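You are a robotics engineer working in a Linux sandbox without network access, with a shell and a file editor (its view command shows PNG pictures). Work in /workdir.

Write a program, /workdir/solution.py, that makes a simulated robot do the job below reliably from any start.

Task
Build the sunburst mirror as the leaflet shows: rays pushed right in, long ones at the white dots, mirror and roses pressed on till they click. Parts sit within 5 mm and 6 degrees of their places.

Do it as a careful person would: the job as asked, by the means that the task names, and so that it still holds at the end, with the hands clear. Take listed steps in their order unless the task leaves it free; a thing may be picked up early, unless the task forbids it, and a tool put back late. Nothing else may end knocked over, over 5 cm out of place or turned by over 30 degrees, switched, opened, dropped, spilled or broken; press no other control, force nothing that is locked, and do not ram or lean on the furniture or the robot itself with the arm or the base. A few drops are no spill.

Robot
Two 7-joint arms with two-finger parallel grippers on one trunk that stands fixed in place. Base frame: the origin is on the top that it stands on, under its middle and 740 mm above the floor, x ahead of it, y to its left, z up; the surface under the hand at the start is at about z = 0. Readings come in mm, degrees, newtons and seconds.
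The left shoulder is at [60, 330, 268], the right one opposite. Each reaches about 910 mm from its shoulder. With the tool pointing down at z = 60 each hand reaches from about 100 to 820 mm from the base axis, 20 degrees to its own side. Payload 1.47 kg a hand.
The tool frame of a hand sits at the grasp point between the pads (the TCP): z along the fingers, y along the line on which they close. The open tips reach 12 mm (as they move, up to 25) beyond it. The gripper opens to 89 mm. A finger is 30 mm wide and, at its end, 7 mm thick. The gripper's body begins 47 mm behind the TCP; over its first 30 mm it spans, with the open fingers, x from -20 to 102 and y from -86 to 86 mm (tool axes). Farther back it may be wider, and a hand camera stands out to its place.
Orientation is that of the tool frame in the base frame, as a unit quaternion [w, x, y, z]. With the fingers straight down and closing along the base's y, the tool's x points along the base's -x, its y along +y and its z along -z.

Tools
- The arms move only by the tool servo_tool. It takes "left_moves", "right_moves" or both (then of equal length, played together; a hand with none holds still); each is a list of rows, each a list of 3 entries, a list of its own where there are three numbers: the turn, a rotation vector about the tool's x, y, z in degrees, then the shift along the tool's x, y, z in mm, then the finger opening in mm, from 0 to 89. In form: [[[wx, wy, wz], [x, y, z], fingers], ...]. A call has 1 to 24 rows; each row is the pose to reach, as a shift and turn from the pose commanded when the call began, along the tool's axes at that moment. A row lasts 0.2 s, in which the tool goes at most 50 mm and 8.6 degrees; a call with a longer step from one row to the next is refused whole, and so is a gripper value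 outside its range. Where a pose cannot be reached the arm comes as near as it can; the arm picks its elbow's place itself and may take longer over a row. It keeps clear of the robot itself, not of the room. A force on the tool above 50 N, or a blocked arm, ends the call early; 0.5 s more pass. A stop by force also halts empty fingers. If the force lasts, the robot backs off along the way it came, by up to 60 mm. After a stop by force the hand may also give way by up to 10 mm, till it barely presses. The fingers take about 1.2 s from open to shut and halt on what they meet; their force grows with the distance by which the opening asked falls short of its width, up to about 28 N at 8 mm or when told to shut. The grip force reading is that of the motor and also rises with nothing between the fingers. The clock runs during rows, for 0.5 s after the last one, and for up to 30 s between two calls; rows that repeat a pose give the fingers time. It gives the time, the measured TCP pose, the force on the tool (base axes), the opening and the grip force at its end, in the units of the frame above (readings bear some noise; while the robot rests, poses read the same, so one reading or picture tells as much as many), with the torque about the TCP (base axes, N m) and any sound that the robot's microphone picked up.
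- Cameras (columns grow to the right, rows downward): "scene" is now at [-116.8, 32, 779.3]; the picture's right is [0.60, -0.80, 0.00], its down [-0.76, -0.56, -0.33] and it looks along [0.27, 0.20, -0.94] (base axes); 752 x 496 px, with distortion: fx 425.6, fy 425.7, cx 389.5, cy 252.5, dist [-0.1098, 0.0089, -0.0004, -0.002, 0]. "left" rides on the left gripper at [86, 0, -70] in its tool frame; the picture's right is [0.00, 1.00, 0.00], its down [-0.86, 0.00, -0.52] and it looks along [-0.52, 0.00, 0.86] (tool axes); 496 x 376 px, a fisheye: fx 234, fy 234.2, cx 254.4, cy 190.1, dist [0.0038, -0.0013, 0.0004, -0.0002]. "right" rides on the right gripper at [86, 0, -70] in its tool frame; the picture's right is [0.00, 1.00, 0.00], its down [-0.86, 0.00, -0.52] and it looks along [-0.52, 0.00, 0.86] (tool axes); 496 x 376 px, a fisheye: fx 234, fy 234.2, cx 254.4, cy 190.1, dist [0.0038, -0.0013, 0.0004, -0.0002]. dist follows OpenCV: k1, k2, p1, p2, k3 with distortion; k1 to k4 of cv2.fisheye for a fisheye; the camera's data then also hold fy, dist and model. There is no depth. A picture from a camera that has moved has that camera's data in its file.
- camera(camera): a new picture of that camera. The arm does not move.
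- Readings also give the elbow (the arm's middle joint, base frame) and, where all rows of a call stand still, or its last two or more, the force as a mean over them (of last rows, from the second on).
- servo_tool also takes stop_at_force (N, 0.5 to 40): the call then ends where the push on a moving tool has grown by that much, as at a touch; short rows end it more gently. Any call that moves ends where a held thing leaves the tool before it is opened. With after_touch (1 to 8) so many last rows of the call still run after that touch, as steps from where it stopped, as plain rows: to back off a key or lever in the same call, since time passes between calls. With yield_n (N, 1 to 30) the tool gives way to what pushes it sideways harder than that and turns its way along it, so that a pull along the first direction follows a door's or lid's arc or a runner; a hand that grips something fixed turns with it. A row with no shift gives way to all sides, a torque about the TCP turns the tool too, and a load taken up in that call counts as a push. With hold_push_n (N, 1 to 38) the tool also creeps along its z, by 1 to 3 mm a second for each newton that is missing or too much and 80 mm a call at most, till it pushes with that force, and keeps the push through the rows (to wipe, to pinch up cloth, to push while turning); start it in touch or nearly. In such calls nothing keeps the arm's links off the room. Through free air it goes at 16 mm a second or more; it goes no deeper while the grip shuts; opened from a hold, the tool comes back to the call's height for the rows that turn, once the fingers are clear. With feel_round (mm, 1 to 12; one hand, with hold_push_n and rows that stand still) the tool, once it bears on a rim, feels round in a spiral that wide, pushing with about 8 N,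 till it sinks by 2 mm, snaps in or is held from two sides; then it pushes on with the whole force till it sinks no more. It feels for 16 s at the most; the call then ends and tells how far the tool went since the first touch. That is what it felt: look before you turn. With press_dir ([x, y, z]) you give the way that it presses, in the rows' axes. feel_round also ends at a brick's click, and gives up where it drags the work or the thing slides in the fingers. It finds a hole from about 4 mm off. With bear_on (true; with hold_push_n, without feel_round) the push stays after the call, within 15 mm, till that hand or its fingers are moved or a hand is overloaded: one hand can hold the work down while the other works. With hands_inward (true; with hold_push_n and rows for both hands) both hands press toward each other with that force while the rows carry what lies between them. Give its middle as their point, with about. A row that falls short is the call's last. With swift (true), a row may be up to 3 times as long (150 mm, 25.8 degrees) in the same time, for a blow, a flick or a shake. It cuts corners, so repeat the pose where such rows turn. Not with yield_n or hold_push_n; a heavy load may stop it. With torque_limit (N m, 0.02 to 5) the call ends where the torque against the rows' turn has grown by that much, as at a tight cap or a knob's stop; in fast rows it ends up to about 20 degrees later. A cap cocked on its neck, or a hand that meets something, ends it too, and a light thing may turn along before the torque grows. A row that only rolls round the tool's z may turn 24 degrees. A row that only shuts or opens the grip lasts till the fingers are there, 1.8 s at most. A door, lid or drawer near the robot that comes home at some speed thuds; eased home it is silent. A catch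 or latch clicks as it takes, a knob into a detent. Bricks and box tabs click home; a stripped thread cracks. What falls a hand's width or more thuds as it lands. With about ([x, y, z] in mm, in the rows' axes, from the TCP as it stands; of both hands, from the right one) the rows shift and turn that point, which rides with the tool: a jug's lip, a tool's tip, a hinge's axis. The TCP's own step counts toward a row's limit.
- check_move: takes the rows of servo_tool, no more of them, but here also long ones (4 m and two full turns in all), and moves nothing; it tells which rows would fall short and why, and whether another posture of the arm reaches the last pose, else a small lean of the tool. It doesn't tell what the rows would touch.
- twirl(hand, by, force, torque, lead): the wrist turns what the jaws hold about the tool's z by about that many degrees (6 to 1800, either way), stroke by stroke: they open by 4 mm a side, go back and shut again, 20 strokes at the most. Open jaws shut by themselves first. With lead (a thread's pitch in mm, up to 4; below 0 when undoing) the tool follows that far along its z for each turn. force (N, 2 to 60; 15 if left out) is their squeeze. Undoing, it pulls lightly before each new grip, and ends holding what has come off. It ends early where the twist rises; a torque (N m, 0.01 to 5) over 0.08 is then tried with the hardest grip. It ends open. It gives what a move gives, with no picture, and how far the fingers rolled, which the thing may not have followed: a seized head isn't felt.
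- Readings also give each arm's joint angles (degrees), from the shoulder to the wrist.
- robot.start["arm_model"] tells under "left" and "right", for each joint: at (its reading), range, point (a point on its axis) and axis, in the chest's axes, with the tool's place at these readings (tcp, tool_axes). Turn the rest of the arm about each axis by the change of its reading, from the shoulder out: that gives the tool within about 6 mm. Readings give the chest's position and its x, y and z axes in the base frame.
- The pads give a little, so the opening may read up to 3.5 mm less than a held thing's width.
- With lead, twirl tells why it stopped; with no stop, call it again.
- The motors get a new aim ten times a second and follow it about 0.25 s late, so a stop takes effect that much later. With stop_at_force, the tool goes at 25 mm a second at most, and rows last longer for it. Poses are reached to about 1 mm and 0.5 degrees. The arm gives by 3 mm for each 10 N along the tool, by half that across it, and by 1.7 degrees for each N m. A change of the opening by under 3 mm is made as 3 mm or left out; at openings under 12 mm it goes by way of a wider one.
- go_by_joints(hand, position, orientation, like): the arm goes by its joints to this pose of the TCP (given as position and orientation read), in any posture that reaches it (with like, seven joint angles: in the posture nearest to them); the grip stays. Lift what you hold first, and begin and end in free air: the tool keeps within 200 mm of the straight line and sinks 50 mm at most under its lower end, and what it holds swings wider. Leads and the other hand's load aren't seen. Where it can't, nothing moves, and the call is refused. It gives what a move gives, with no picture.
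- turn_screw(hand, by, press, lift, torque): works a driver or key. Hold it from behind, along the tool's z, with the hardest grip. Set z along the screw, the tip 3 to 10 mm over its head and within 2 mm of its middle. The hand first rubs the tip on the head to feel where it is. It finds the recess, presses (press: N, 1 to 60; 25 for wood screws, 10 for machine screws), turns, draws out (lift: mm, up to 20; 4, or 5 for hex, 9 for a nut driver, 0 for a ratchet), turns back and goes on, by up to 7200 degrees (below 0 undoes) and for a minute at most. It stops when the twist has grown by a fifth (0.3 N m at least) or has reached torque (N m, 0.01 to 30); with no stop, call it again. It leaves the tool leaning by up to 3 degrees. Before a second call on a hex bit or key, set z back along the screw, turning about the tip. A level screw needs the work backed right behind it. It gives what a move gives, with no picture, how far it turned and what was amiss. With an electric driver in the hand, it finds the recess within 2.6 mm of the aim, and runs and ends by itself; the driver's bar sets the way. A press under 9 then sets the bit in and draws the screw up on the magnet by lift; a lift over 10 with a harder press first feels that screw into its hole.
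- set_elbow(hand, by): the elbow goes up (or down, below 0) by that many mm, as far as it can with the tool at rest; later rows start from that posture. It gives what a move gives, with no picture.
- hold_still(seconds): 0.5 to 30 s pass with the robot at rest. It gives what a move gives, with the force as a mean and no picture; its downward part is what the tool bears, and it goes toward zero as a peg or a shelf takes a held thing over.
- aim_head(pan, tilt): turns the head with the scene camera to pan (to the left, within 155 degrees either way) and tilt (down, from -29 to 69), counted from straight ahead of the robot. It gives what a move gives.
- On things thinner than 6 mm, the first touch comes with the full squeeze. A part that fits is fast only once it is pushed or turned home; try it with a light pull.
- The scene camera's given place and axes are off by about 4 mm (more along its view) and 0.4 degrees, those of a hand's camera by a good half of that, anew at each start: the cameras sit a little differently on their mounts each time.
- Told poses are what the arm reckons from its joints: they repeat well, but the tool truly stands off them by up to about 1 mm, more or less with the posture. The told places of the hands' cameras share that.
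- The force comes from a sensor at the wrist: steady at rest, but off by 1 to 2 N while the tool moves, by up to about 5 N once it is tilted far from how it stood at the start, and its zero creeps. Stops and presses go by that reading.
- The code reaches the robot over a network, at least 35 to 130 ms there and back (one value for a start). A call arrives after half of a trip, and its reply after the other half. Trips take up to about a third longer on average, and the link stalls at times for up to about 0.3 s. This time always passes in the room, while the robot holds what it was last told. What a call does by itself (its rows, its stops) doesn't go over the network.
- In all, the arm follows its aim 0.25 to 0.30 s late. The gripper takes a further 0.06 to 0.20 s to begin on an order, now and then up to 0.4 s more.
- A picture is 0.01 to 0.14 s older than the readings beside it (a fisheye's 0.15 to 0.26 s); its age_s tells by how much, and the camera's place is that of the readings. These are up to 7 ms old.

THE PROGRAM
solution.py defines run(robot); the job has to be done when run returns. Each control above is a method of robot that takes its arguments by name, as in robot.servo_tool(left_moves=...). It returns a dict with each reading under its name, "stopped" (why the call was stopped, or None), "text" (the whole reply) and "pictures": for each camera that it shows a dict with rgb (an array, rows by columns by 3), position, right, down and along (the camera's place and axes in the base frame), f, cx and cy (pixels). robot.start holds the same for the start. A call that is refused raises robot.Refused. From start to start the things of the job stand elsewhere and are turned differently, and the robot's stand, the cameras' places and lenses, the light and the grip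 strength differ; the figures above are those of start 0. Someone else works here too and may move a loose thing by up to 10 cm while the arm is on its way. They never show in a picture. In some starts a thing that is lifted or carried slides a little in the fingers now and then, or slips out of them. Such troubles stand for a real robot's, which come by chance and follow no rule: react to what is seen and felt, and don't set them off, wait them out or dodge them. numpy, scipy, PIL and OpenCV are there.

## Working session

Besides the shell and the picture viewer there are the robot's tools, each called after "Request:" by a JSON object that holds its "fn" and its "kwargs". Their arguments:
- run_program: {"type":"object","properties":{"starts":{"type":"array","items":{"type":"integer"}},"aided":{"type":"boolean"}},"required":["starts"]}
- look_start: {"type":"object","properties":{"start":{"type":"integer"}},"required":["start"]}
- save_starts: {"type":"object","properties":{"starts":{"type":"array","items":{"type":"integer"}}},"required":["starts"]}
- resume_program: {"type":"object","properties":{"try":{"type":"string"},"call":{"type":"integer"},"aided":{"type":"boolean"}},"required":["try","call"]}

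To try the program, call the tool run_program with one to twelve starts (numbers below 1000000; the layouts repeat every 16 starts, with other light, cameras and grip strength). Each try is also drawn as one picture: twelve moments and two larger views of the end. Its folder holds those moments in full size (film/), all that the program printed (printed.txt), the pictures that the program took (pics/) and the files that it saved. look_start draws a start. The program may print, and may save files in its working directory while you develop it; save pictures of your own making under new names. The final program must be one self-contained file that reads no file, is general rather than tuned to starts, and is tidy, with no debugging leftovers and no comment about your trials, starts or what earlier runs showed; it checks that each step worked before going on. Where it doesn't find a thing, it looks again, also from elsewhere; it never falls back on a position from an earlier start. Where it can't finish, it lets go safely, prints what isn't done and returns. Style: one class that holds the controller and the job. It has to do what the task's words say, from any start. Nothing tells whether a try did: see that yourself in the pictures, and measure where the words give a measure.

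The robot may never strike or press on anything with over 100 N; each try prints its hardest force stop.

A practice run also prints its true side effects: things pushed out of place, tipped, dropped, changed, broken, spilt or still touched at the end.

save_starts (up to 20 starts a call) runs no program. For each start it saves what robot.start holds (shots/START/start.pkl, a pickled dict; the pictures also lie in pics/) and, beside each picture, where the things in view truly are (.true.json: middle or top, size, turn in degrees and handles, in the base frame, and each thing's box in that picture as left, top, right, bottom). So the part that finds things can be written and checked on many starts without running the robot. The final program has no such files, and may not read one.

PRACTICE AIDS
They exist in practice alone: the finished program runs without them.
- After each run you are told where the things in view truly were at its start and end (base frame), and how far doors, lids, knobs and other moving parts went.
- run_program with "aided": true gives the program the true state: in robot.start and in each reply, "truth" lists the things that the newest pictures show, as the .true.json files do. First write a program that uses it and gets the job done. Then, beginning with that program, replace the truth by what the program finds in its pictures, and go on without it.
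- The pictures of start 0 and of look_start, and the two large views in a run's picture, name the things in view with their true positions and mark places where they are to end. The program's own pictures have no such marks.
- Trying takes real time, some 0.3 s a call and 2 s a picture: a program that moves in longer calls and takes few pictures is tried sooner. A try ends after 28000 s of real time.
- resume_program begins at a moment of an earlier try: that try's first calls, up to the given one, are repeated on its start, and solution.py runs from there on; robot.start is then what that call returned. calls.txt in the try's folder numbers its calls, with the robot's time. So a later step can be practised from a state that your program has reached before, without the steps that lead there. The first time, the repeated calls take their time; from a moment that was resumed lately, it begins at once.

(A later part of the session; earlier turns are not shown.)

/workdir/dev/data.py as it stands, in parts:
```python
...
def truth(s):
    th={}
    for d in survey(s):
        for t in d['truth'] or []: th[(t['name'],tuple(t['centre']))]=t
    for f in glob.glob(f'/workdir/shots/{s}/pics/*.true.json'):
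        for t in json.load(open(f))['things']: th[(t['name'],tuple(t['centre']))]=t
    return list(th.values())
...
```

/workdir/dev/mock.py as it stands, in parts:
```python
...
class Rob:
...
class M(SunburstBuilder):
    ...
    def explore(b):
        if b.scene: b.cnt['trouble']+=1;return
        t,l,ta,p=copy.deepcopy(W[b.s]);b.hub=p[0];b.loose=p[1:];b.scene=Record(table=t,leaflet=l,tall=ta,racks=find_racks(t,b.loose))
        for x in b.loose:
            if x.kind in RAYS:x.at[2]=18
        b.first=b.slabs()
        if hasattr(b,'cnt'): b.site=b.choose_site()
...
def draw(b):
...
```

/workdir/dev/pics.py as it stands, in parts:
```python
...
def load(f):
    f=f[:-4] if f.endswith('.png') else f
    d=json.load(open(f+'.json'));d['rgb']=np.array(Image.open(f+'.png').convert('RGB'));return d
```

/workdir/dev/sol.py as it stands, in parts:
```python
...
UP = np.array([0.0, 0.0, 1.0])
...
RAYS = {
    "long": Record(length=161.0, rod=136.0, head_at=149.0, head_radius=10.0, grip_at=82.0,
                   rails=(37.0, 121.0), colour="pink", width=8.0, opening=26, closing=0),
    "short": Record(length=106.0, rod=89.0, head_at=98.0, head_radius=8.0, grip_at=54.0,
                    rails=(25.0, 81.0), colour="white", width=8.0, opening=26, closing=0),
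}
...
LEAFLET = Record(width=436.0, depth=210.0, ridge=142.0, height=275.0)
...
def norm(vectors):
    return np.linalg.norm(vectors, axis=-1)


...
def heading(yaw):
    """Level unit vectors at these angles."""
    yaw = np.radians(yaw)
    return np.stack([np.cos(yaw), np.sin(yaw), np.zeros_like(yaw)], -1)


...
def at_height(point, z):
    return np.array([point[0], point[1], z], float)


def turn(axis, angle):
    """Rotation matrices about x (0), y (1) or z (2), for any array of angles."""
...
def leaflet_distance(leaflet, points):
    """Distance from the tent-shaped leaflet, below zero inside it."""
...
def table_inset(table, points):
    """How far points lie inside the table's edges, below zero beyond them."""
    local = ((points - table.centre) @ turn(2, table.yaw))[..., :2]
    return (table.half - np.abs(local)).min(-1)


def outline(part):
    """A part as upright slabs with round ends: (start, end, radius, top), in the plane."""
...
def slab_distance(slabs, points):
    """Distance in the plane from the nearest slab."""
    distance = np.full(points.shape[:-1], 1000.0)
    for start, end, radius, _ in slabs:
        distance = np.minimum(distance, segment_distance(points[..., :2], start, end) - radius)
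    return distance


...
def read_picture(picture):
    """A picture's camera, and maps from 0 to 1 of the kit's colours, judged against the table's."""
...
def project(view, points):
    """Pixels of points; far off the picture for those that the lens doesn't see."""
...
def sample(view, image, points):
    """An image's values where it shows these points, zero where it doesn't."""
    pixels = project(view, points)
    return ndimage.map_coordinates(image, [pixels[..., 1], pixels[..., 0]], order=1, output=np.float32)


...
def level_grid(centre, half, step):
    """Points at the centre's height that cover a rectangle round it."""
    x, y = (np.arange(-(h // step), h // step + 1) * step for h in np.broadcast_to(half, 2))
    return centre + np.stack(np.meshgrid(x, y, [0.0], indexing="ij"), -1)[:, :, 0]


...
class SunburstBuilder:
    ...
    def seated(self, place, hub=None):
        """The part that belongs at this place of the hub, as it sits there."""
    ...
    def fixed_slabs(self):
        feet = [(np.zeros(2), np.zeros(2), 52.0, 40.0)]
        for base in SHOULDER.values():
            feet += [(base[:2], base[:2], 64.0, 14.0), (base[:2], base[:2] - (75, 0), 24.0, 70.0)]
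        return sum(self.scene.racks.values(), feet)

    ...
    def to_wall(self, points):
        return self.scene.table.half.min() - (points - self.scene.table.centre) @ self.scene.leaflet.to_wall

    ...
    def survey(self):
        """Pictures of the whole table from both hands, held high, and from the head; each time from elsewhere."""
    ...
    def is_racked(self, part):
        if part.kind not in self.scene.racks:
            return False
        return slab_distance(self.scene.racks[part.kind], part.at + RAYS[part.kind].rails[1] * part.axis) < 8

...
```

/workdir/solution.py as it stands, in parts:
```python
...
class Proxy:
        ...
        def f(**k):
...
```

```bash
cd /workdir; cat > /tmp/a.py <<'E'
import pickle,numpy as np,sys
np.set_printoptions(precision=1,suppress=True,linewidth=220)
R=pickle.load(open(f'runs/{sys.argv[1]}/replies.pkl','rb'))
a,b=int(sys.argv[2]),int(sys.argv[3])
for n,name,o in R:
    if a<=n<=b:
        T=o.get('truth') or []
        H=[t for t in T if 'hub' in t['name']]
        s=''
        if H:
            h=np.array(H[0]['centre']);s=f"hub {h} {H[0]['yaw']} {H[0]['tilt']}"
            for t in T:
                if 'ray' in t['name'] and 'rack' not in t['name'] and np.linalg.norm(np.array(t['centre'])-h)<165: s+=f" | {np.array(t['centre'])} {t['yaw']} {t['tilt']}"
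        hand=min(('left','right'),key=lambda h:o.get(h+'_position',[0,0,999])[2])
        print(n,name[:5],hand[0],np.array(o.get(hand+'_position',0)),np.array(o.get(hand+'_mean force',o.get(hand+'_ft_force',0))),o.get(hand+'_grip_width'),s)
E
python3 /tmp/a.py 017_start2 99 125; python3 /tmp/a.py 017_start2 190 207;  python3 /tmp/a.py 017_start11 62 67
```

```text
99 servo l [259.4 429.4  43.6] [-0.3  0.2  0. ] 8.4 hub [357. 323.  16.] 129.0 0 | [260. 425.  28.] 129.0 18
100 servo l [259.6 429.6  42.8] [-0.5  0.4  0.6] 8.0 hub [357. 323.  16.] 129.0 0 | [260. 425.  27.] 129.0 18
101 servo l [262.2 444.2  28.4] [-0.3  0.2 -0.2] 8.0 hub [357. 323.  16.] 129.0 0 | [263. 440.  12.] 129.0 18
102 servo l [268.5 437.6  28.7] [-0.5  0.8  0.6] 8.0 hub [358. 321.  16.] 129.0 0 | [269. 433.  13.] 129.0 18
103 servo l [268.4 437.6  28.6] [-0.3  0.3  0.1] 17.6 hub [358. 321.  16.] 129.0 0 | [269. 433.  11.] 129.0 9
104 servo l [270.4 439.1 110.2] [-0.5  0.5 -0.3] 17.6 hub [358. 321.  16.] 129.0 0 | [269. 433.  11.] 129.0 9
105 servo l [270.4 439.2 110. ] [-0.4  0.3 -0.1] 0.0 hub [358. 321.  16.] 129.0 0 | [269. 433.  11.] 129.0 9
106 go_by l [209.  506.2 107.2] [-0.1  0.   0.3] 0.0 hub [358. 321.  16.] 129.0 0 | [269. 433.  11.] 129.0 9
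107 servo l [210.1 505.5  59. ] [-0.2  0.2 -0.2] 0.0 hub [358. 321.  16.] 129.0 0 | [269. 433.  11.] 129.0 9
108 servo l [209.4 505.5  29. ] [-0.2  0.   0.2] 0.0 hub [358. 321.  16.] 129.0 0 | [269. 433.  11.] 129.0 9
109 servo l [209.9 505.8  27.3] [-0.3  0.1  0.2] 0.0 hub [358. 321.  16.] 129.0 0 | [269. 433.  12.] 129.0 9
110 servo l [222.4 491.   28.1] [-1.8  2.1  3.3] 0.0 hub [364. 315.  16.] 129.0 0 | [280. 418.  11.] 129.0 10
111 servo l [209.4 505.2 107.7] [-0.2  0.6 -0.1] 0.0 hub [364. 315.  16.] 129.0 0 | [280. 418.  11.] 129.0 9
112 go_by l [327.7 359.5 229.9] [-0.4  0.   0.2] 0.0 hub [364. 315.  16.] 129.0 0 | [280. 418.  11.] 129.0 9
113 servo l [327.7 359.2 229.8] [-0.4  0.   0.1] 88.8 hub [364. 315.  16.] 129.0 0 | [280. 418.  11.] 129.0 9
114 camer l 0 0 None hub [364. 315.  16.] 129.0 0 | [280. 418.  11.] 129.0 9
115 servo l [327.8 359.2 229.7] [-0.4  0.   0.1] 0.0 hub [364. 315.  16.] 129.0 0 | [280. 418.  11.] 129.0 9
116 go_by l [220.6 491.3 107.1] [-0.4  0.4  0.2] 0.0 hub [364. 315.  16.] 129.0 0 | [280. 418.  11.] 129.0 9
117 servo l [219.8 490.8  59.1] [-0.2  0.3  0.4] 0.0 hub [364. 315.  16.] 129.0 0 | [280. 418.  11.] 129.0 9
118 servo l [220.2 491.5  28.9] [-0.3  0.4  0.3] 0.0 hub [364. 315.  16.] 129.0 0 | [280. 418.  11.] 129.0 9
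119 servo l [220.4 491.4  27.2] [-0.2  0.2  0.1] 0.0 hub [364. 315.  16.] 129.0 0 | [280. 418.  11.] 129.0 9
120 servo l [228.3 481.8  28.1] [-1.7  2.2  3.3] 0.0 hub [369. 308.  16.] 129.0 0 | [287. 410.  11.] 128.0 9
121 servo l [220.7 491.2 107.9] [-0.1  0.2  0.2] 0.0 hub [369. 308.  16.] 129.0 0 | [287. 410.  11.] 129.0 8
122 go_by l [333.5 349.4 229.9] [-0.1 -0.3  0.1] 0.0 hub [369. 308.  16.] 129.0 0 | [287. 410.  11.] 129.0 8
123 servo l [333.3 349.6 229.9] [-0.4  0.3  0.1] 88.8 hub [369. 308.  16.] 129.0 0 | [287. 410.  11.] 129.0 8
124 camer l 0 0 None hub [369. 308.  16.] 129.0 0 | [287. 410.  11.] 129.0 8
125 servo l [333.3 349.6 229.8] [-0.3  0.3  0.1] 0.0 hub [369. 308.  16.] 129.0 0 | [287. 410.  11.] 129.0 8
190 servo r [320.7 185.1  44. ] [-0.1  0.2 -0.4] 8.0 hub [357. 324.  16.] -170.0 0 | [321. 188.  27.] -110.0 0 | [233. 300.  11.] -169.0 1
191 servo r [320.7 185.2  43.5] [-0.1  0.2  0.2] 8.0 hub [357. 324.  16.] -170.0 0 | [321. 188.  26.] -110.0 0 | [233. 300.  11.] -169.0 1
192 servo r [306.  179.8  29.7] [ 0.   0.2 -0.6] 8.0 hub [357. 324.  16.] -170.0 0 | [307. 183.  12.] -110.0 0 | [233. 300.  11.] -169.0 1
193 servo r [308.5 188.7  29.4] [ 0.3  0.1 -0.5] 8.0 hub [357. 324.  16.] -170.0 0 | [309. 192.  12.] -110.0 0 | [233. 300.  11.] -169.0 1
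194 servo r [308.5 188.7  29.3] [ 0.1  0.1 -0.6] 17.6 hub [357. 324.  16.] -170.0 0 | [309. 192.  11.] -110.0 1 | [233. 300.  11.] -169.0 1
195 servo r [307.8 188.6 109.7] [-0.1  0.3 -1. ] 17.6 hub [357. 324.  16.] -170.0 0 | [309. 192.  11.] -110.0 1 | [233. 300.  11.] -169.0 1
196 servo r [308.  188.9 109.9] [-0.1  0.2 -0.6] 0.0 hub [357. 324.  16.] -170.0 0 | [309. 192.  11.] -110.0 1 | [233. 300.  11.] -169.0 1
197 go_by r [279.6 104.1 107.5] [-0.4  0.3 -0.4] 0.0 hub [357. 324.  16.] -170.0 0 | [309. 192.  11.] -110.0 1 | [233. 300.  11.] -169.0 1
198 servo r [279.4 104.3  59.5] [-0.2  0.1 -0.6] 0.0 hub [357. 324.  16.] -170.0 0 | [309. 192.  11.] -110.0 1 | [233. 300.  11.] -169.0 1
199 servo r [279.5 104.2  29.4] [ 0.1 -0.1 -0.2] 0.0 hub [357. 324.  16.] -170.0 0 | [309. 192.  11.] -110.0 1 | [233. 300.  11.] -169.0 1
200 servo r [279.6 104.2  28.1] [-0.4 -0.7  1.6] 0.0 hub [357. 324.  16.] -170.0 0 | [309. 192.  11.] -110.0 1 | [233. 300.  11.] -169.0 1
201 servo r [286.5 123.3  28.1] [-0.8 -1.8  3.4] 0.0 hub [359. 328.  16.] -170.0 0 | [316. 211.  11.] -110.0 1 | [233. 302.  11.] -167.0 1
202 servo r [279.9 104.3 107. ] [ 0.  -0.1 -0.8] 0.0 hub [359. 328.  16.] -170.0 0 | [316. 211.  11.] -110.0 1 | [233. 302.  11.] -167.0 1
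203 go_by l [ 59.3 775.3 395.1] [ 0.  -0.3  0.3] 88.8 hub [359. 328.  16.] -170.0 0 | [316. 211.  11.] -110.0 1 | [233. 302.  11.] -167.0 1
204 go_by l [ 60.6 774.9 395. ] [ 0.  -0.5  0.3] 88.8 hub [359. 328.  16.] -170.0 0 | [316. 211.  11.] -110.0 1 | [233. 302.  11.] -167.0 1
205 go_by r [  56.9 -775.1  394.5] [-0.1  0.3 -0.9] 0.0 hub [359. 328.  16.] -170.0 0 | [316. 211.  11.] -110.0 1 | [233. 302.  11.] -167.0 1
206 go_by l [344.6 566.9 324.3] [0.  0.2 0. ] 88.8 hub [359. 328.  16.] -170.0 0 | [316. 211.  11.] -110.0 1 | [233. 302.  11.] -167.0 1
207 go_by l [342.6 281.7 230. ] [0.  0.  0.4] 88.8 hub [359. 328.  16.] -170.0 0 | [316. 211.  11.] -110.0 1 | [233. 302.  11.] -167.0 1
62 servo r [ 240.6 -331.6   78.7] [ 0.1 -0.4 -0.3] 36.1 hub [ 242. -332.   16.] -101.0 0
63 servo r [ 241.2 -331.8   48.7] [ 0.4  0.  -0.2] 36.1 hub [ 242. -332.   16.] -101.0 0
64 servo r [ 240.9 -332.    47.3] [ 0.8 -0.9  1.8] 36.1 hub [ 242. -332.   16.] -101.0 0
65 servo r [ 241.4 -331.5   47.9] [ 0.6 -0.8  3.1] 9.9 hub [ 242. -332.   16.] -102.0 0
66 servo r [ 241.1 -331.1  106.6] [ 0.  -0.4 -0.2] 0.0 hub [ 241. -332.   16.] -102.0 0
67 go_by l [ 60.  775.1 394.9] [-0.4  0.1  0.1] 88.9 hub [ 241. -332.   16.] -102.0 0
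```

```bash
cd /workdir; ls runs/017_start2/film runs/017_start2/pics | head -80 | tr '\n' ' '; python3 -c "
from PIL import Image
print(Image.open('runs/017_start2/film.png').size)"
```

```text
runs/017_start2/film: 00_0s.png 01_24s.png 02_37s.png 03_77s.png 04_103s.png 05_131s.png 06_156s.png 07_194s.png 08_244s.png 09_305s.png 10_380s.png 11_467s.png  runs/017_start2/pics: 000_left.json 000_left.png 000_right.json 000_right.png 000_scene.json 000_scene.png 007_left.json 007_left.png 010_left.json 010_left.png 012_left.json 012_left.png 014_left.json 014_left.png 019_right.json 019_right.png 022_right.json 022_right.png 024_right.json 024_right.png 026_right.json 026_right.png 030_scene.json 030_scene.png 032_scene.json 032_scene.png 034_scene.json 034_scene.png 039_left.json 039_left.png 043_left.json 043_left.png 045_left.json 045_left.png 048_left.json 048_left.png 052_left.json 052_left.png 061_right.json 061_right.png 064_right.json 064_right.png 066_right.json 066_right.png 068_right.json 068_right.png 072_right.json 072_right.png 084_left.json 084_left.png 105_left.json 105_left.png 108_left.json 108_left.png 116_left.json 116_left.png 139_left.json 139_left.png 150_left.json 150_left.png 162_left.json 162_left.png 173_left.json 173_left.png 184_left.json (1280, 1000)
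```

View /workdir/runs/017_start2/film.png

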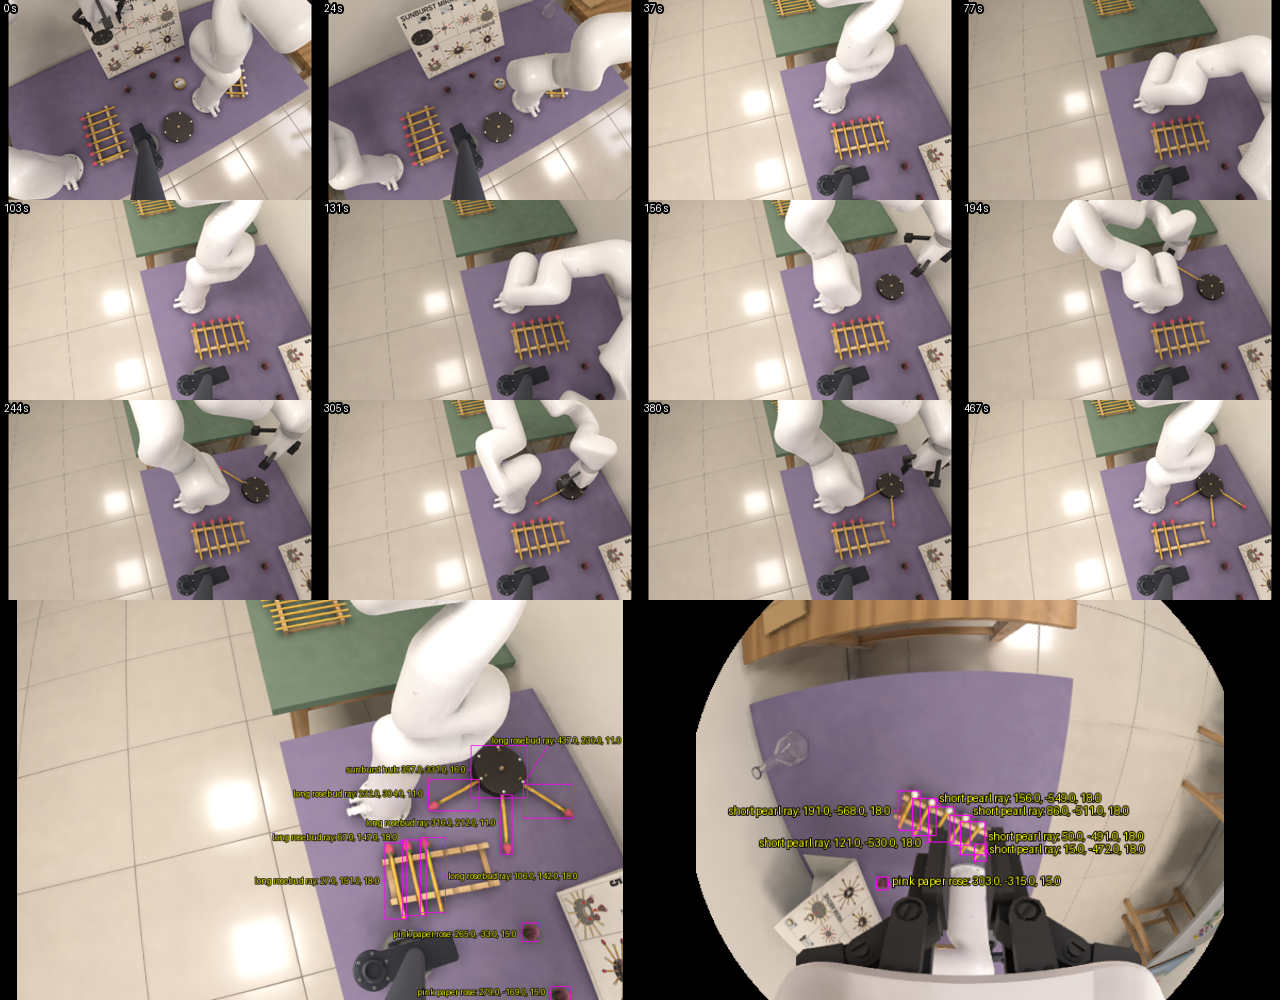

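```bash
cd /workdir; python3 -c "
from PIL import Image
import numpy as np
a=Image.open('runs/017_start2/pics/139_left.png').crop((130,170,390,330)).resize((1040,640),Image.BICUBIC)
a=Image.fromarray((255*(np.array(a)/255.)**0.5).astype('uint8'));a.save('/tmp/f.png')"
```

```text
(no output)
```

View /tmp/f.png

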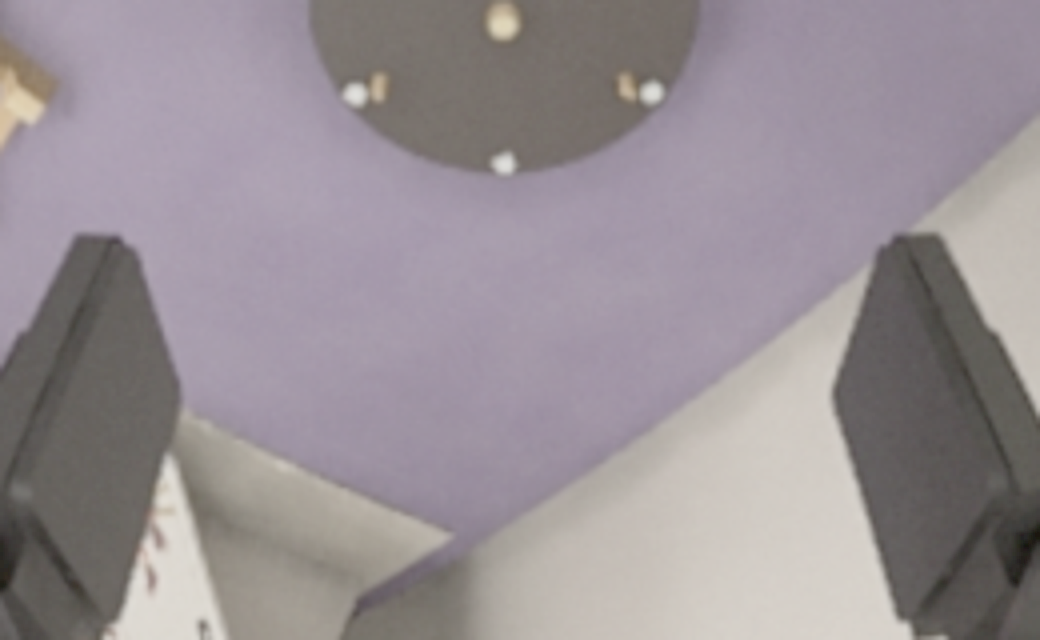

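```bash
cd /workdir; cat dev/data.py | head -30; cat dev/t_survey.py; python3 -c "
import pickle
T=pickle.load(open('dev/truth.pkl','rb'))
print(type(T), list(T)[:20])
for s in (8,):
  for t in T[s]:
    if 'ray' not in t['name'] or 'rack' in t['name']: print(t)
"
```

```text
import pickle,glob,json,numpy as np
def survey(s):
    return pickle.load(open(glob.glob(f'/workdir/runs/01[01]_start{s}/survey.pkl')[0],'rb'))
def truth(s):
    th={}
    for d in survey(s):
        for t in d['truth'] or []: th[(t['name'],tuple(t['centre']))]=t
    for f in glob.glob(f'/workdir/shots/{s}/pics/*.true.json'):
        for t in json.load(open(f))['things']: th[(t['name'],tuple(t['centre']))]=t
    return list(th.values())
if __name__=='__main__':
    T={s:truth(s) for s in range(16)};pickle.dump(T,open('/workdir/dev/truth.pkl','wb'))
    for s in range(16):
        print(s,' | '.join(f"{t['name'][-14:]} {[int(x) for x in t['centre']]} {[int(x) for x in t['size']] if 'rose' not in t['name'] else ''} {int(t['yaw']) if 'rose' not in t['name'] else ''}" for t in T[s] if not any(k in t['name'] for k in('ray','hub','mirror')) or 'rack' in t['name']))
import sys,time;sys.path.insert(0,'/workdir/dev')
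from data import *
from sol import *
COUNTS = {"hub": 1, "long": 6, "short": 6, "mirror": 1, "rose": 3}
np.set_printoptions(precision=0,suppress=True,linewidth=200)
T=pickle.load(open('/workdir/dev/truth.pkl','rb'));KN={'hub':'hub','long':'long rosebud','short':'short pearl','mirror':'mirror','rose':'paper rose'};W={}
for s in map(int,sys.argv[1:] or range(16)):
    t0=time.time();V=[read_picture(d) for i,d in enumerate(survey(s)) if i not in (0,4,5,9)];t=find_table(V);l=find_leaflet(t);sc=Record(table=t,leaflet=l);o='';parts=[]
    for k in COUNTS:
        P=merge_sightings([x for v in V for x in spot(v,sc,k)]);tr=np.array([x['centre'] for x in T[s] if KN[k] in x['name']]);n=COUNTS[k];parts+=P[:n]
        e=[norm((tr-middle_of(p))[:,:2]).min() for p in P[:n]]
        o+=f" | {k} {len(P)} e{max([x for x in e if x<50 or k!='rose'],default=-1):.0f} s{min([p.score for p in P[:n]],default=0):.1f}"+''.join(f' X{p.score:.1f}{middle_of(p)[:2]}' for p in P[n:])
    ta=find_tall_things(V,t,l,[x for p in parts for x in outline(p)]+[(b[:2],b[:2],63,0) for b in(np.zeros(3),*SHOULDER.values())])
    print(s,t.centre[:2],t.half,round(t.yaw,1),'leaf',l.foot[:2],round(l.yaw),*[f'{c[:2]}{round(r)}' for c,r in ta],o,round(time.time()-t0))
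    W[s]=(t,l,ta,parts)
if len(W)==16: pickle.dump(W,open('/workdir/dev/worlds.pkl','wb'))
<class 'dict'> [0, 1, 2, 3, 4, 5, 6, 7, 8, 9, 10, 11, 12, 13, 14, 15]
{'name': 'sunburst hub', 'centre': [340.0, 194.0, 16.0], 'size': [132.0, 132.0, 33.0], 'yaw': 175.0, 'tilt': 0, 'foot_top_z': [0.0, 33.0], 'box': [55, 202, 93, 243]}
{'name': 'round gilt mirror', 'centre': [161.0, 370.0, 6.0], 'size': [58.0, 58.0, 11.0], 'yaw': 67.0, 'tilt': 0, 'foot_top_z': [0.0, 11.0], 'box': [87, 150, 111, 176]}
{'name': 'pink paper rose', 'centre': [94.0, 169.0, 15.0], 'size': [33.0, 33.0, 29.0], 'yaw': -28.0, 'tilt': 0, 'foot_top_z': [0.0, 29.0]}
{'name': 'pink paper rose', 'centre': [92.0, 99.0, 15.0], 'size': [33.0, 33.0, 29.0], 'yaw': 106.0, 'tilt': 0, 'foot_top_z': [0.0, 29.0]}
```

```bash
cd /workdir; cat > /tmp/d.py <<'E'
import sys;sys.path.insert(0,'/workdir/dev')
from mock import *
ims=[]
for s in map(int,sys.argv[1:]):
    r=Rob();b=M(r);r.b=b;b.s=s;b.explore();ims.append(draw(b))
while len(ims)%2: ims.append(ims[0]*0)
cv2.imwrite('/tmp/all.png',np.vstack([np.hstack(ims[i:i+2]) for i in range(0,len(ims),2)]))
E
python3 /tmp/d.py 4 6 8 13 14 15 10 12; python3 - <<'E'
import pickle
T=pickle.load(open('/workdir/dev/truth.pkl','rb'))
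for s in range(16):
    print(s,[(t['name'][:12],[int(x) for x in t['centre'][:2]],[int(x) for x in t['size']],t['yaw']) for t in T[s] if any(k in t['name'] for k in('leaf','vase','glass'))])
E
```

```text
0 []
1 []
2 []
3 []
4 []
5 []
6 []
7 []
8 []
9 []
10 []
11 []
12 []
13 []
14 []
15 []
```

View /tmp/all.png

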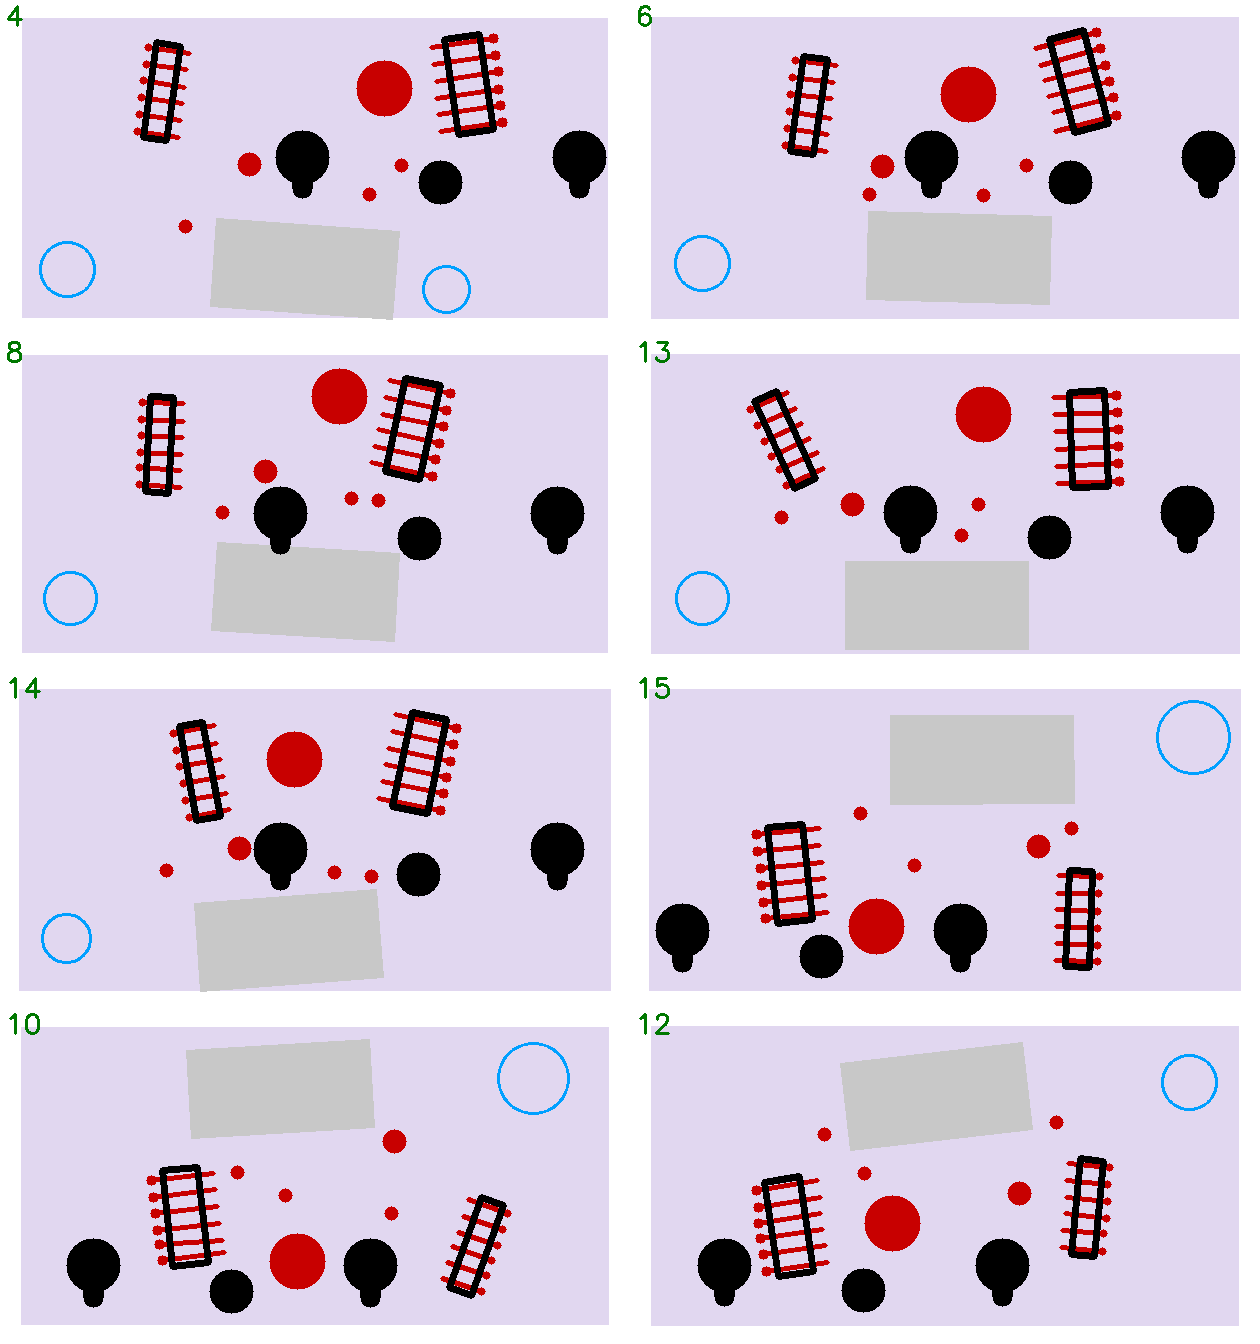

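```bash
cd /workdir; cat > /tmp/v.py <<'E'
import sys;sys.path.insert(0,'/workdir/dev')
from data import *
from sol import *
W=pickle.load(open('/workdir/dev/worlds.pkl','rb'))
rows=[]
for s in map(int,sys.argv[1:]):
    t,l,ta,p=W[s];c=max(ta,key=lambda x:x[1])[0]
    V=[read_picture(d) for i,d in enumerate(survey(s)) if i not in (0,4,5,9)]
    row=[]
    for v in sorted(V,key=lambda v:norm(v.eye-c)/v.focal[0]):
        px=project(v,c+60*UP)
        if 10<px[0]<v.rgb.shape[1]-10 and 10<px[1]<v.rgb.shape[0]-10 and len(row)<4:
            h=int(120*v.focal[0]/norm(v.eye-c-60*UP))
            row.append(cv2.resize(cv2.getRectSubPix(v.rgb,(2*h,2*h),tuple(px)),(160,160),interpolation=cv2.INTER_CUBIC))
    row+= [np.zeros((160,160,3),np.uint8)]*(4-len(row))
    r=np.hstack(row);cv2.putText(r,str(s),(2,18),0,0.7,(0,255,0),2);rows.append(r)
cv2.imwrite('/tmp/v.png',np.vstack([np.hstack(rows[i:i+2]) for i in range(0,len(rows),2)])[...,::-1])
E
python3 /tmp/v.py $(seq 0 15)
```

```text
(no output)
```

View /tmp/v.png

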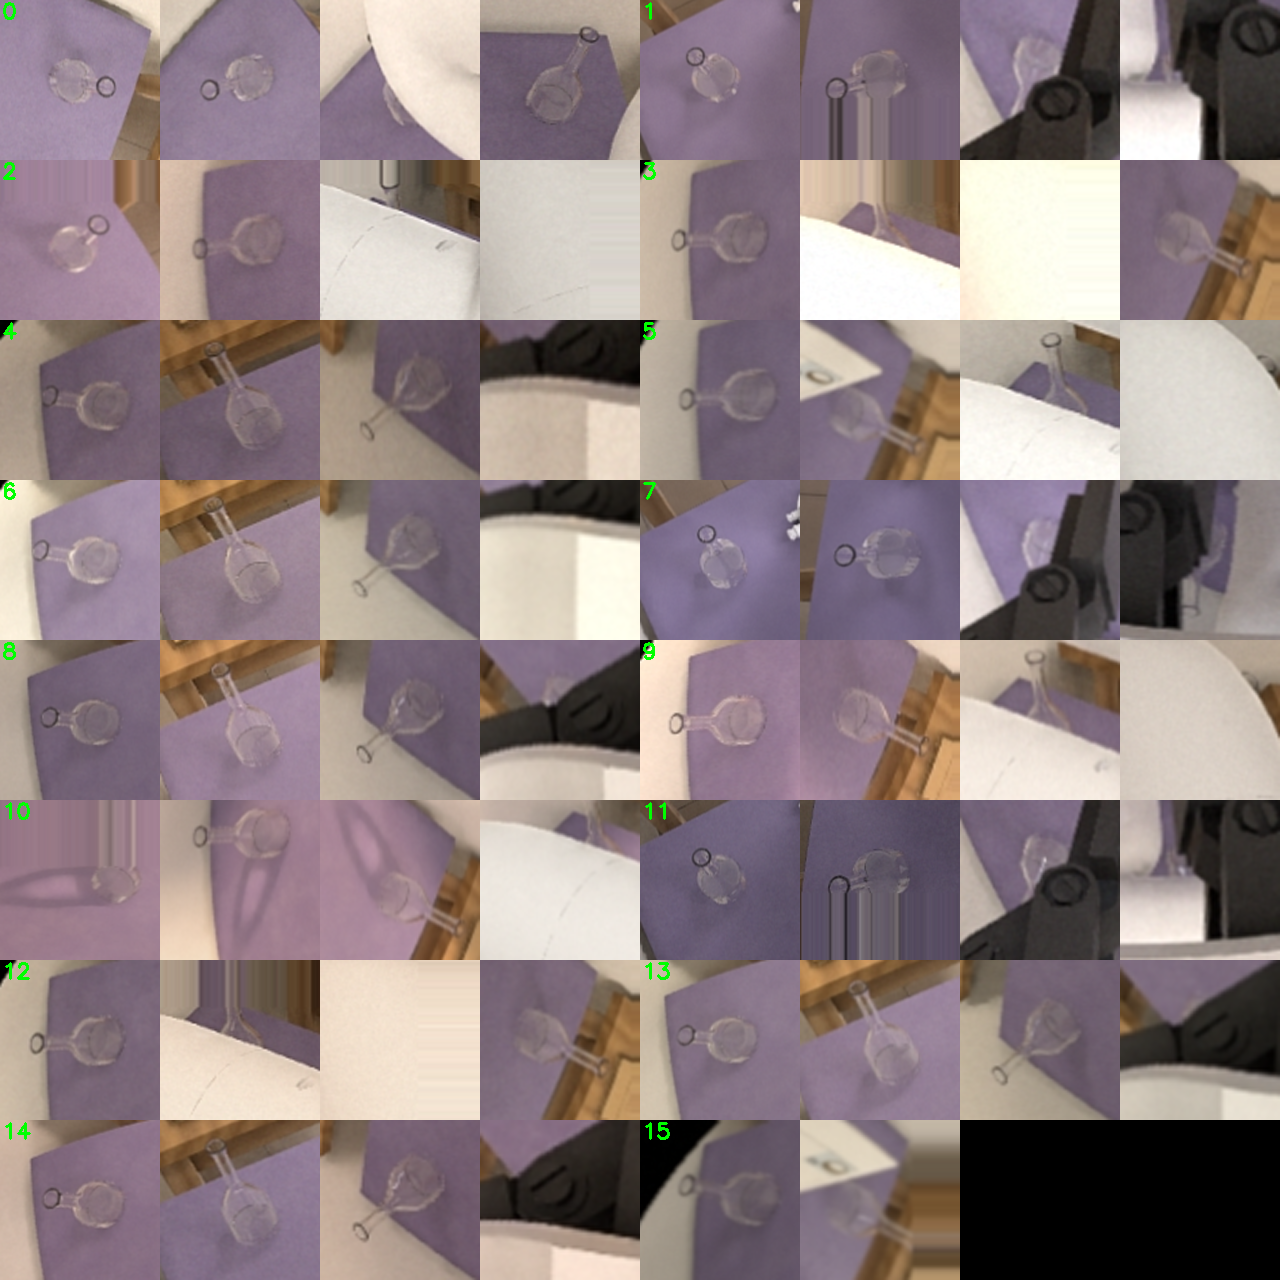

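```bash
cd /workdir; cat > /tmp/v2.py <<'E'
import sys;sys.path.insert(0,'/workdir/dev')
from data import *
from sol import *
np.set_printoptions(precision=0,suppress=True,linewidth=200)
W=pickle.load(open('/workdir/dev/worlds.pkl','rb'))
def ring(v,c,R=10.5,Z=150):
    grid=level_grid(at_height(c,Z),90,1.5).reshape(-1,3);ways=heading(np.arange(0,360,22.5))
    inner,rim,outer=(sample(v,v.light,grid[:,None]+r*ways) for r in (R-6,R,R+6))
    sc=np.percentile(np.minimum(inner,outer)-rim,25,axis=1)
    return sc.max(),grid[sc.argmax()]
for s in range(16):
    t,l,ta,p=W[s]
    V=[read_picture(d) for i,d in enumerate(survey(s)) if i not in (0,4,5,9)]
    for c,r in ta:
        o=sorted([(*ring(v,c),v.fisheye) for v in V],key=lambda x:-x[0])[:4]
        print(s,c[:2],round(r),*[f"{a:.2f}{b[:2]}{'' if f else 'S'}" for a,b,f in o],'| corner',t.half-np.abs((o[0][1]-t.centre)@turn(2,t.yaw))[:2])
E
python3 /tmp/v2.py
```

```text
0 [ 496. -379.] 59 0.24[ 493. -382.] 0.18[ 495. -379.] 0.10[ 495. -382.] 0.09[ 496. -382.]S | corner [141. 121.]
1 [-186.  272.] 55 0.21[-194.  288.]S 0.20[-188.  288.]S 0.03[-194.  282.] 0.01[-156.  267.] | corner [134. 120.]
2 [ 450. -735.] 60 0.16[ 447. -732.] 0.09[ 441. -732.] 0.02[ 487. -696.] 0.00[ 489. -708.]S | corner [137. 120.]
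3 [ 497. -774.] 69 0.11[ 483. -776.] 0.02[ 513. -723.] 0.00[ 431. -767.] 0.00[ 504. -692.]S | corner [145. 116.]
4 [-254.  -14.] 55 0.01[-168.   76.] 0.01[-167.  -63.]S 0.00[-255.  -33.] 0.00[-200.   73.] | corner [152. 475.]
4 [-207.  888.] 65 0.05[-187.  878.] 0.05[-181.  873.] 0.03[-228.  864.]S 0.00[-166.  845.] | corner [136. 117.]
5 [ 520. -771.] 81 0.12[ 488. -774.] 0.10[ 491. -782.]S 0.02[ 512. -719.] 0.00[ 439. -792.] | corner [148. 118.]
6 [-193.  875.] 65 0.10[-188.  878.] 0.03[-176.  873.] 0.03[-214.  860.]S 0.00[-280.  831.] | corner [136. 118.]
7 [-142.  330.] 56 0.22[-141.  336.]S 0.21[-135.  331.]S 0.01[-148.  327.] 0.01[-142.  330.] | corner [131. 120.]
8 [-144.  829.] 63 0.15[-135.  826.] 0.08[-133.  823.] 0.04[-177.  817.]S 0.00[-234.  739.]S | corner [137. 118.]
9 [ 497. -781.] 69 0.16[ 488. -778.] 0.04[ 492. -787.]S 0.02[ 497. -712.] 0.00[ 575. -716.]S | corner [140. 118.]
10 [ 506. -718.] 85 0.12[ 488. -778.] 0.05[ 494. -793.]S 0.00[ 511. -711.] 0.00[ 428. -706.]S | corner [140. 118.]
11 [-191.  271.] 55 0.23[-192.  283.]S 0.07[-189.  285.]S 0.03[-188.  280.] 0.01[-128.  270.] | corner [132. 121.]
12 [ 495. -776.] 65 0.19[ 486. -775.] 0.02[ 489. -772.] 0.01[ 470. -695.] 0.00[ 431. -739.]S | corner [142. 117.]
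13 [-145.  825.] 63 0.12[-142.  828.] 0.05[-142.  825.] 0.03[-178.  818.]S 0.00[-235.  735.]S | corner [134. 120.]
14 [-153.  838.] 59 0.14[-140.  832.] 0.08[-141.  836.] 0.04[-188.  832.]S 0.00[-210.  920.] | corner [141. 116.]
15 [ 521. -885.] 87 0.00[ 517. -795.] 0.00[ 431. -975.]S 0.00[ 431. -975.]S 0.00[ 431. -975.]S | corner [114. 203.]
```

```bash
cd /workdir; cat > /tmp/b4.py <<'E'
import sys;sys.path.insert(0,'/workdir/dev')
from mock import *
import sol
VASE={0:(494,-381),1:(-191,288),2:(444,-732),3:(485,-776),4:(-185,876),5:(490,-776),6:(-186,877),7:(-138,333),8:(-134,825),9:(488,-778),10:(488,-778),11:(-191,284),12:(486,-775),13:(-141,827),14:(-140,833),15:(491,-878)}
ims=[]
sol.LEAFLET.width=422;sol.LEAFLET.depth=200;sol.LEAFLET.ridge=136
for s in map(int,sys.argv[1:]):
    r=Rob();b=M(r);r.b=b;b.s=s;b.explore();b.scene.tall=[(np.array([*VASE[s],0.]),35)]
    l=b.scene.leaflet;l.foot=l.foot+6*heading(l.yaw)
    t=b.scene.table;g=t.grid;out=[]
    for full in (1,0):
        slabs=b.fixed_slabs()+[x for p in b.loose if full and b.is_racked(p) for x in outline(p)]+[(c[:2],c[:2],r,150) for c,r in b.scene.tall]
        slabs=[x for x in slabs if x[3]>6.5]
        R=np.min([slab_distance(slabs,g),leaflet_distance(l,g+8*UP),b.to_wall(g)+15],0)
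        room=lambda p:ndimage.map_coordinates(R,np.moveaxis((p-g[0,0])[...,:2]/4,-1,0),order=1)
        at=g.reshape(-1,3);at=at[(room(at)>66)&(table_inset(t,at)>150)];S=[]
        for yaw in np.arange(0,60,2.):
            c=np.inf
            for p in b.places[:12]:
                seat=b.seated(p,Record(at=np.zeros(3),yaw=yaw))
                for a,e,rad,_ in outline(seat):
                    for q in np.linspace(a,e,int(norm(e-a)/8)+1): c=np.minimum(c,room(at+at_height(q,0))-rad+(rad>5))
                c=np.minimum(c,table_inset(t,at+seat.at+RAYS[p.kind].head_at*seat.axis)+3)
            S+=[(c[i],at[i],yaw) for i in np.flatnonzero(c>-3)]
        S.sort(key=lambda x:-x[0]);K=[]
        for x in S:
            if all(norm(x[1]-k[1])>150 for k in K):K.append(x)
        print(s,'full' if full else 'empty',*[f"{c:.0f}@{a[:2]},{y:.0f}" for c,a,y in K]);out.append(K)
    im=draw(b);P=lambda p:(int((750-(p[1]-t.centre[1]))*.42),int((400-(p[0]-t.centre[0]))*.42))
    for K,col in zip(out[::-1],((255,0,0),(0,150,0))):
      for c,a,y in K:
        for p in b.places[:12]:
            for u,e,rad,_ in outline(b.seated(p,Record(at=a,yaw=y))): cv2.line(im,P(u),P(e),col,max(1,int(2*rad*.42)-1))
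        cv2.putText(im,f'{c:.0f}',P(a+(25*(col[0]>0)-20,20,0)),0,0.45,col,1)
    ims.append(im)
cv2.imwrite('/tmp/all.png',np.vstack([np.hstack(ims[i:i+2]) for i in range(0,len(ims),2)]))
E
python3 /tmp/b4.py 4 6 8 13 14 15 10 12
```

```text
4 full 20@[-64. 684.],30 9@[-104. -180.],40 3@[-16. 828.],0 -1@[208. 184.],36
4 empty 23@[-72. 692.],34 9@[-104. -180.],40 1@[ 32. 804.],32 -0@[212. 184.],38
6 full 22@[-100.  692.],14 9@[-104. -180.],40 4@[  0. 804.],22
6 empty 22@[-100.  692.],14 9@[-104. -180.],40 5@[  0. 804.],20 2@[152. 828.],0
8 full 7@[-16. 700.],58 2@[ -92. -180.],38 1@[268. 304.],32 0@[ 252. -248.],44
8 empty 11@[  8. 620.],30 2@[ 244. -224.],52 2@[ -92. -180.],38 1@[268. 364.],30 -0@[ 24. 780.],0
13 full 13@[232. 184.],56 13@[-60. 652.],36 4@[ -96. -180.],38 1@[268. 364.],30 -2@[ 56. 748.],50
13 empty 20@[228. 168.],52 16@[ 32. 740.],52 7@[-64. 624.],36 4@[ -96. -180.],38 1@[268. 364.],30 0@[ 68. 544.],0
14 full 32@[ 32. 704.],44 16@[168. 768.],2 2@[ -92. -180.],38 -0@[260. 268.],22 -1@[ 260. -260.],46
14 empty 37@[ 96. 724.],22 10@[-44. 664.],28 10@[244. 756.],16 4@[ 256. -240.],46 3@[248. 228.],54 2@[ -92. -180.],38
15 full 21@[ 312. -792.],54 9@[440. 216.],10 4@[ 220. -180.],10 3@[452.  40.],18 0@[ 164. -820.],8
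15 empty 24@[ 316. -776.],50 22@[448.  84.],30 11@[ 216. -168.],8 9@[396. 232.],58 7@[ 168. -808.],12
10 full 37@[ 404. -516.],48 26@[412. 304.],2 11@[ 284. -416.],20 7@[ 348. -676.],8 5@[ 188. -156.],32
10 empty 38@[ 396. -516.],46 31@[404. 296.],6 12@[ 316. -700.],54 11@[ 284. -416.],20 6@[ 196. -160.],30
12 full 22@[416. 304.],2 9@[ 160. -128.],42 2@[ 436. -616.],2
12 empty 28@[408. 296.],6 11@[ 420. -588.],10 9@[ 160. -128.],42 -1@[  92. -704.],38
```

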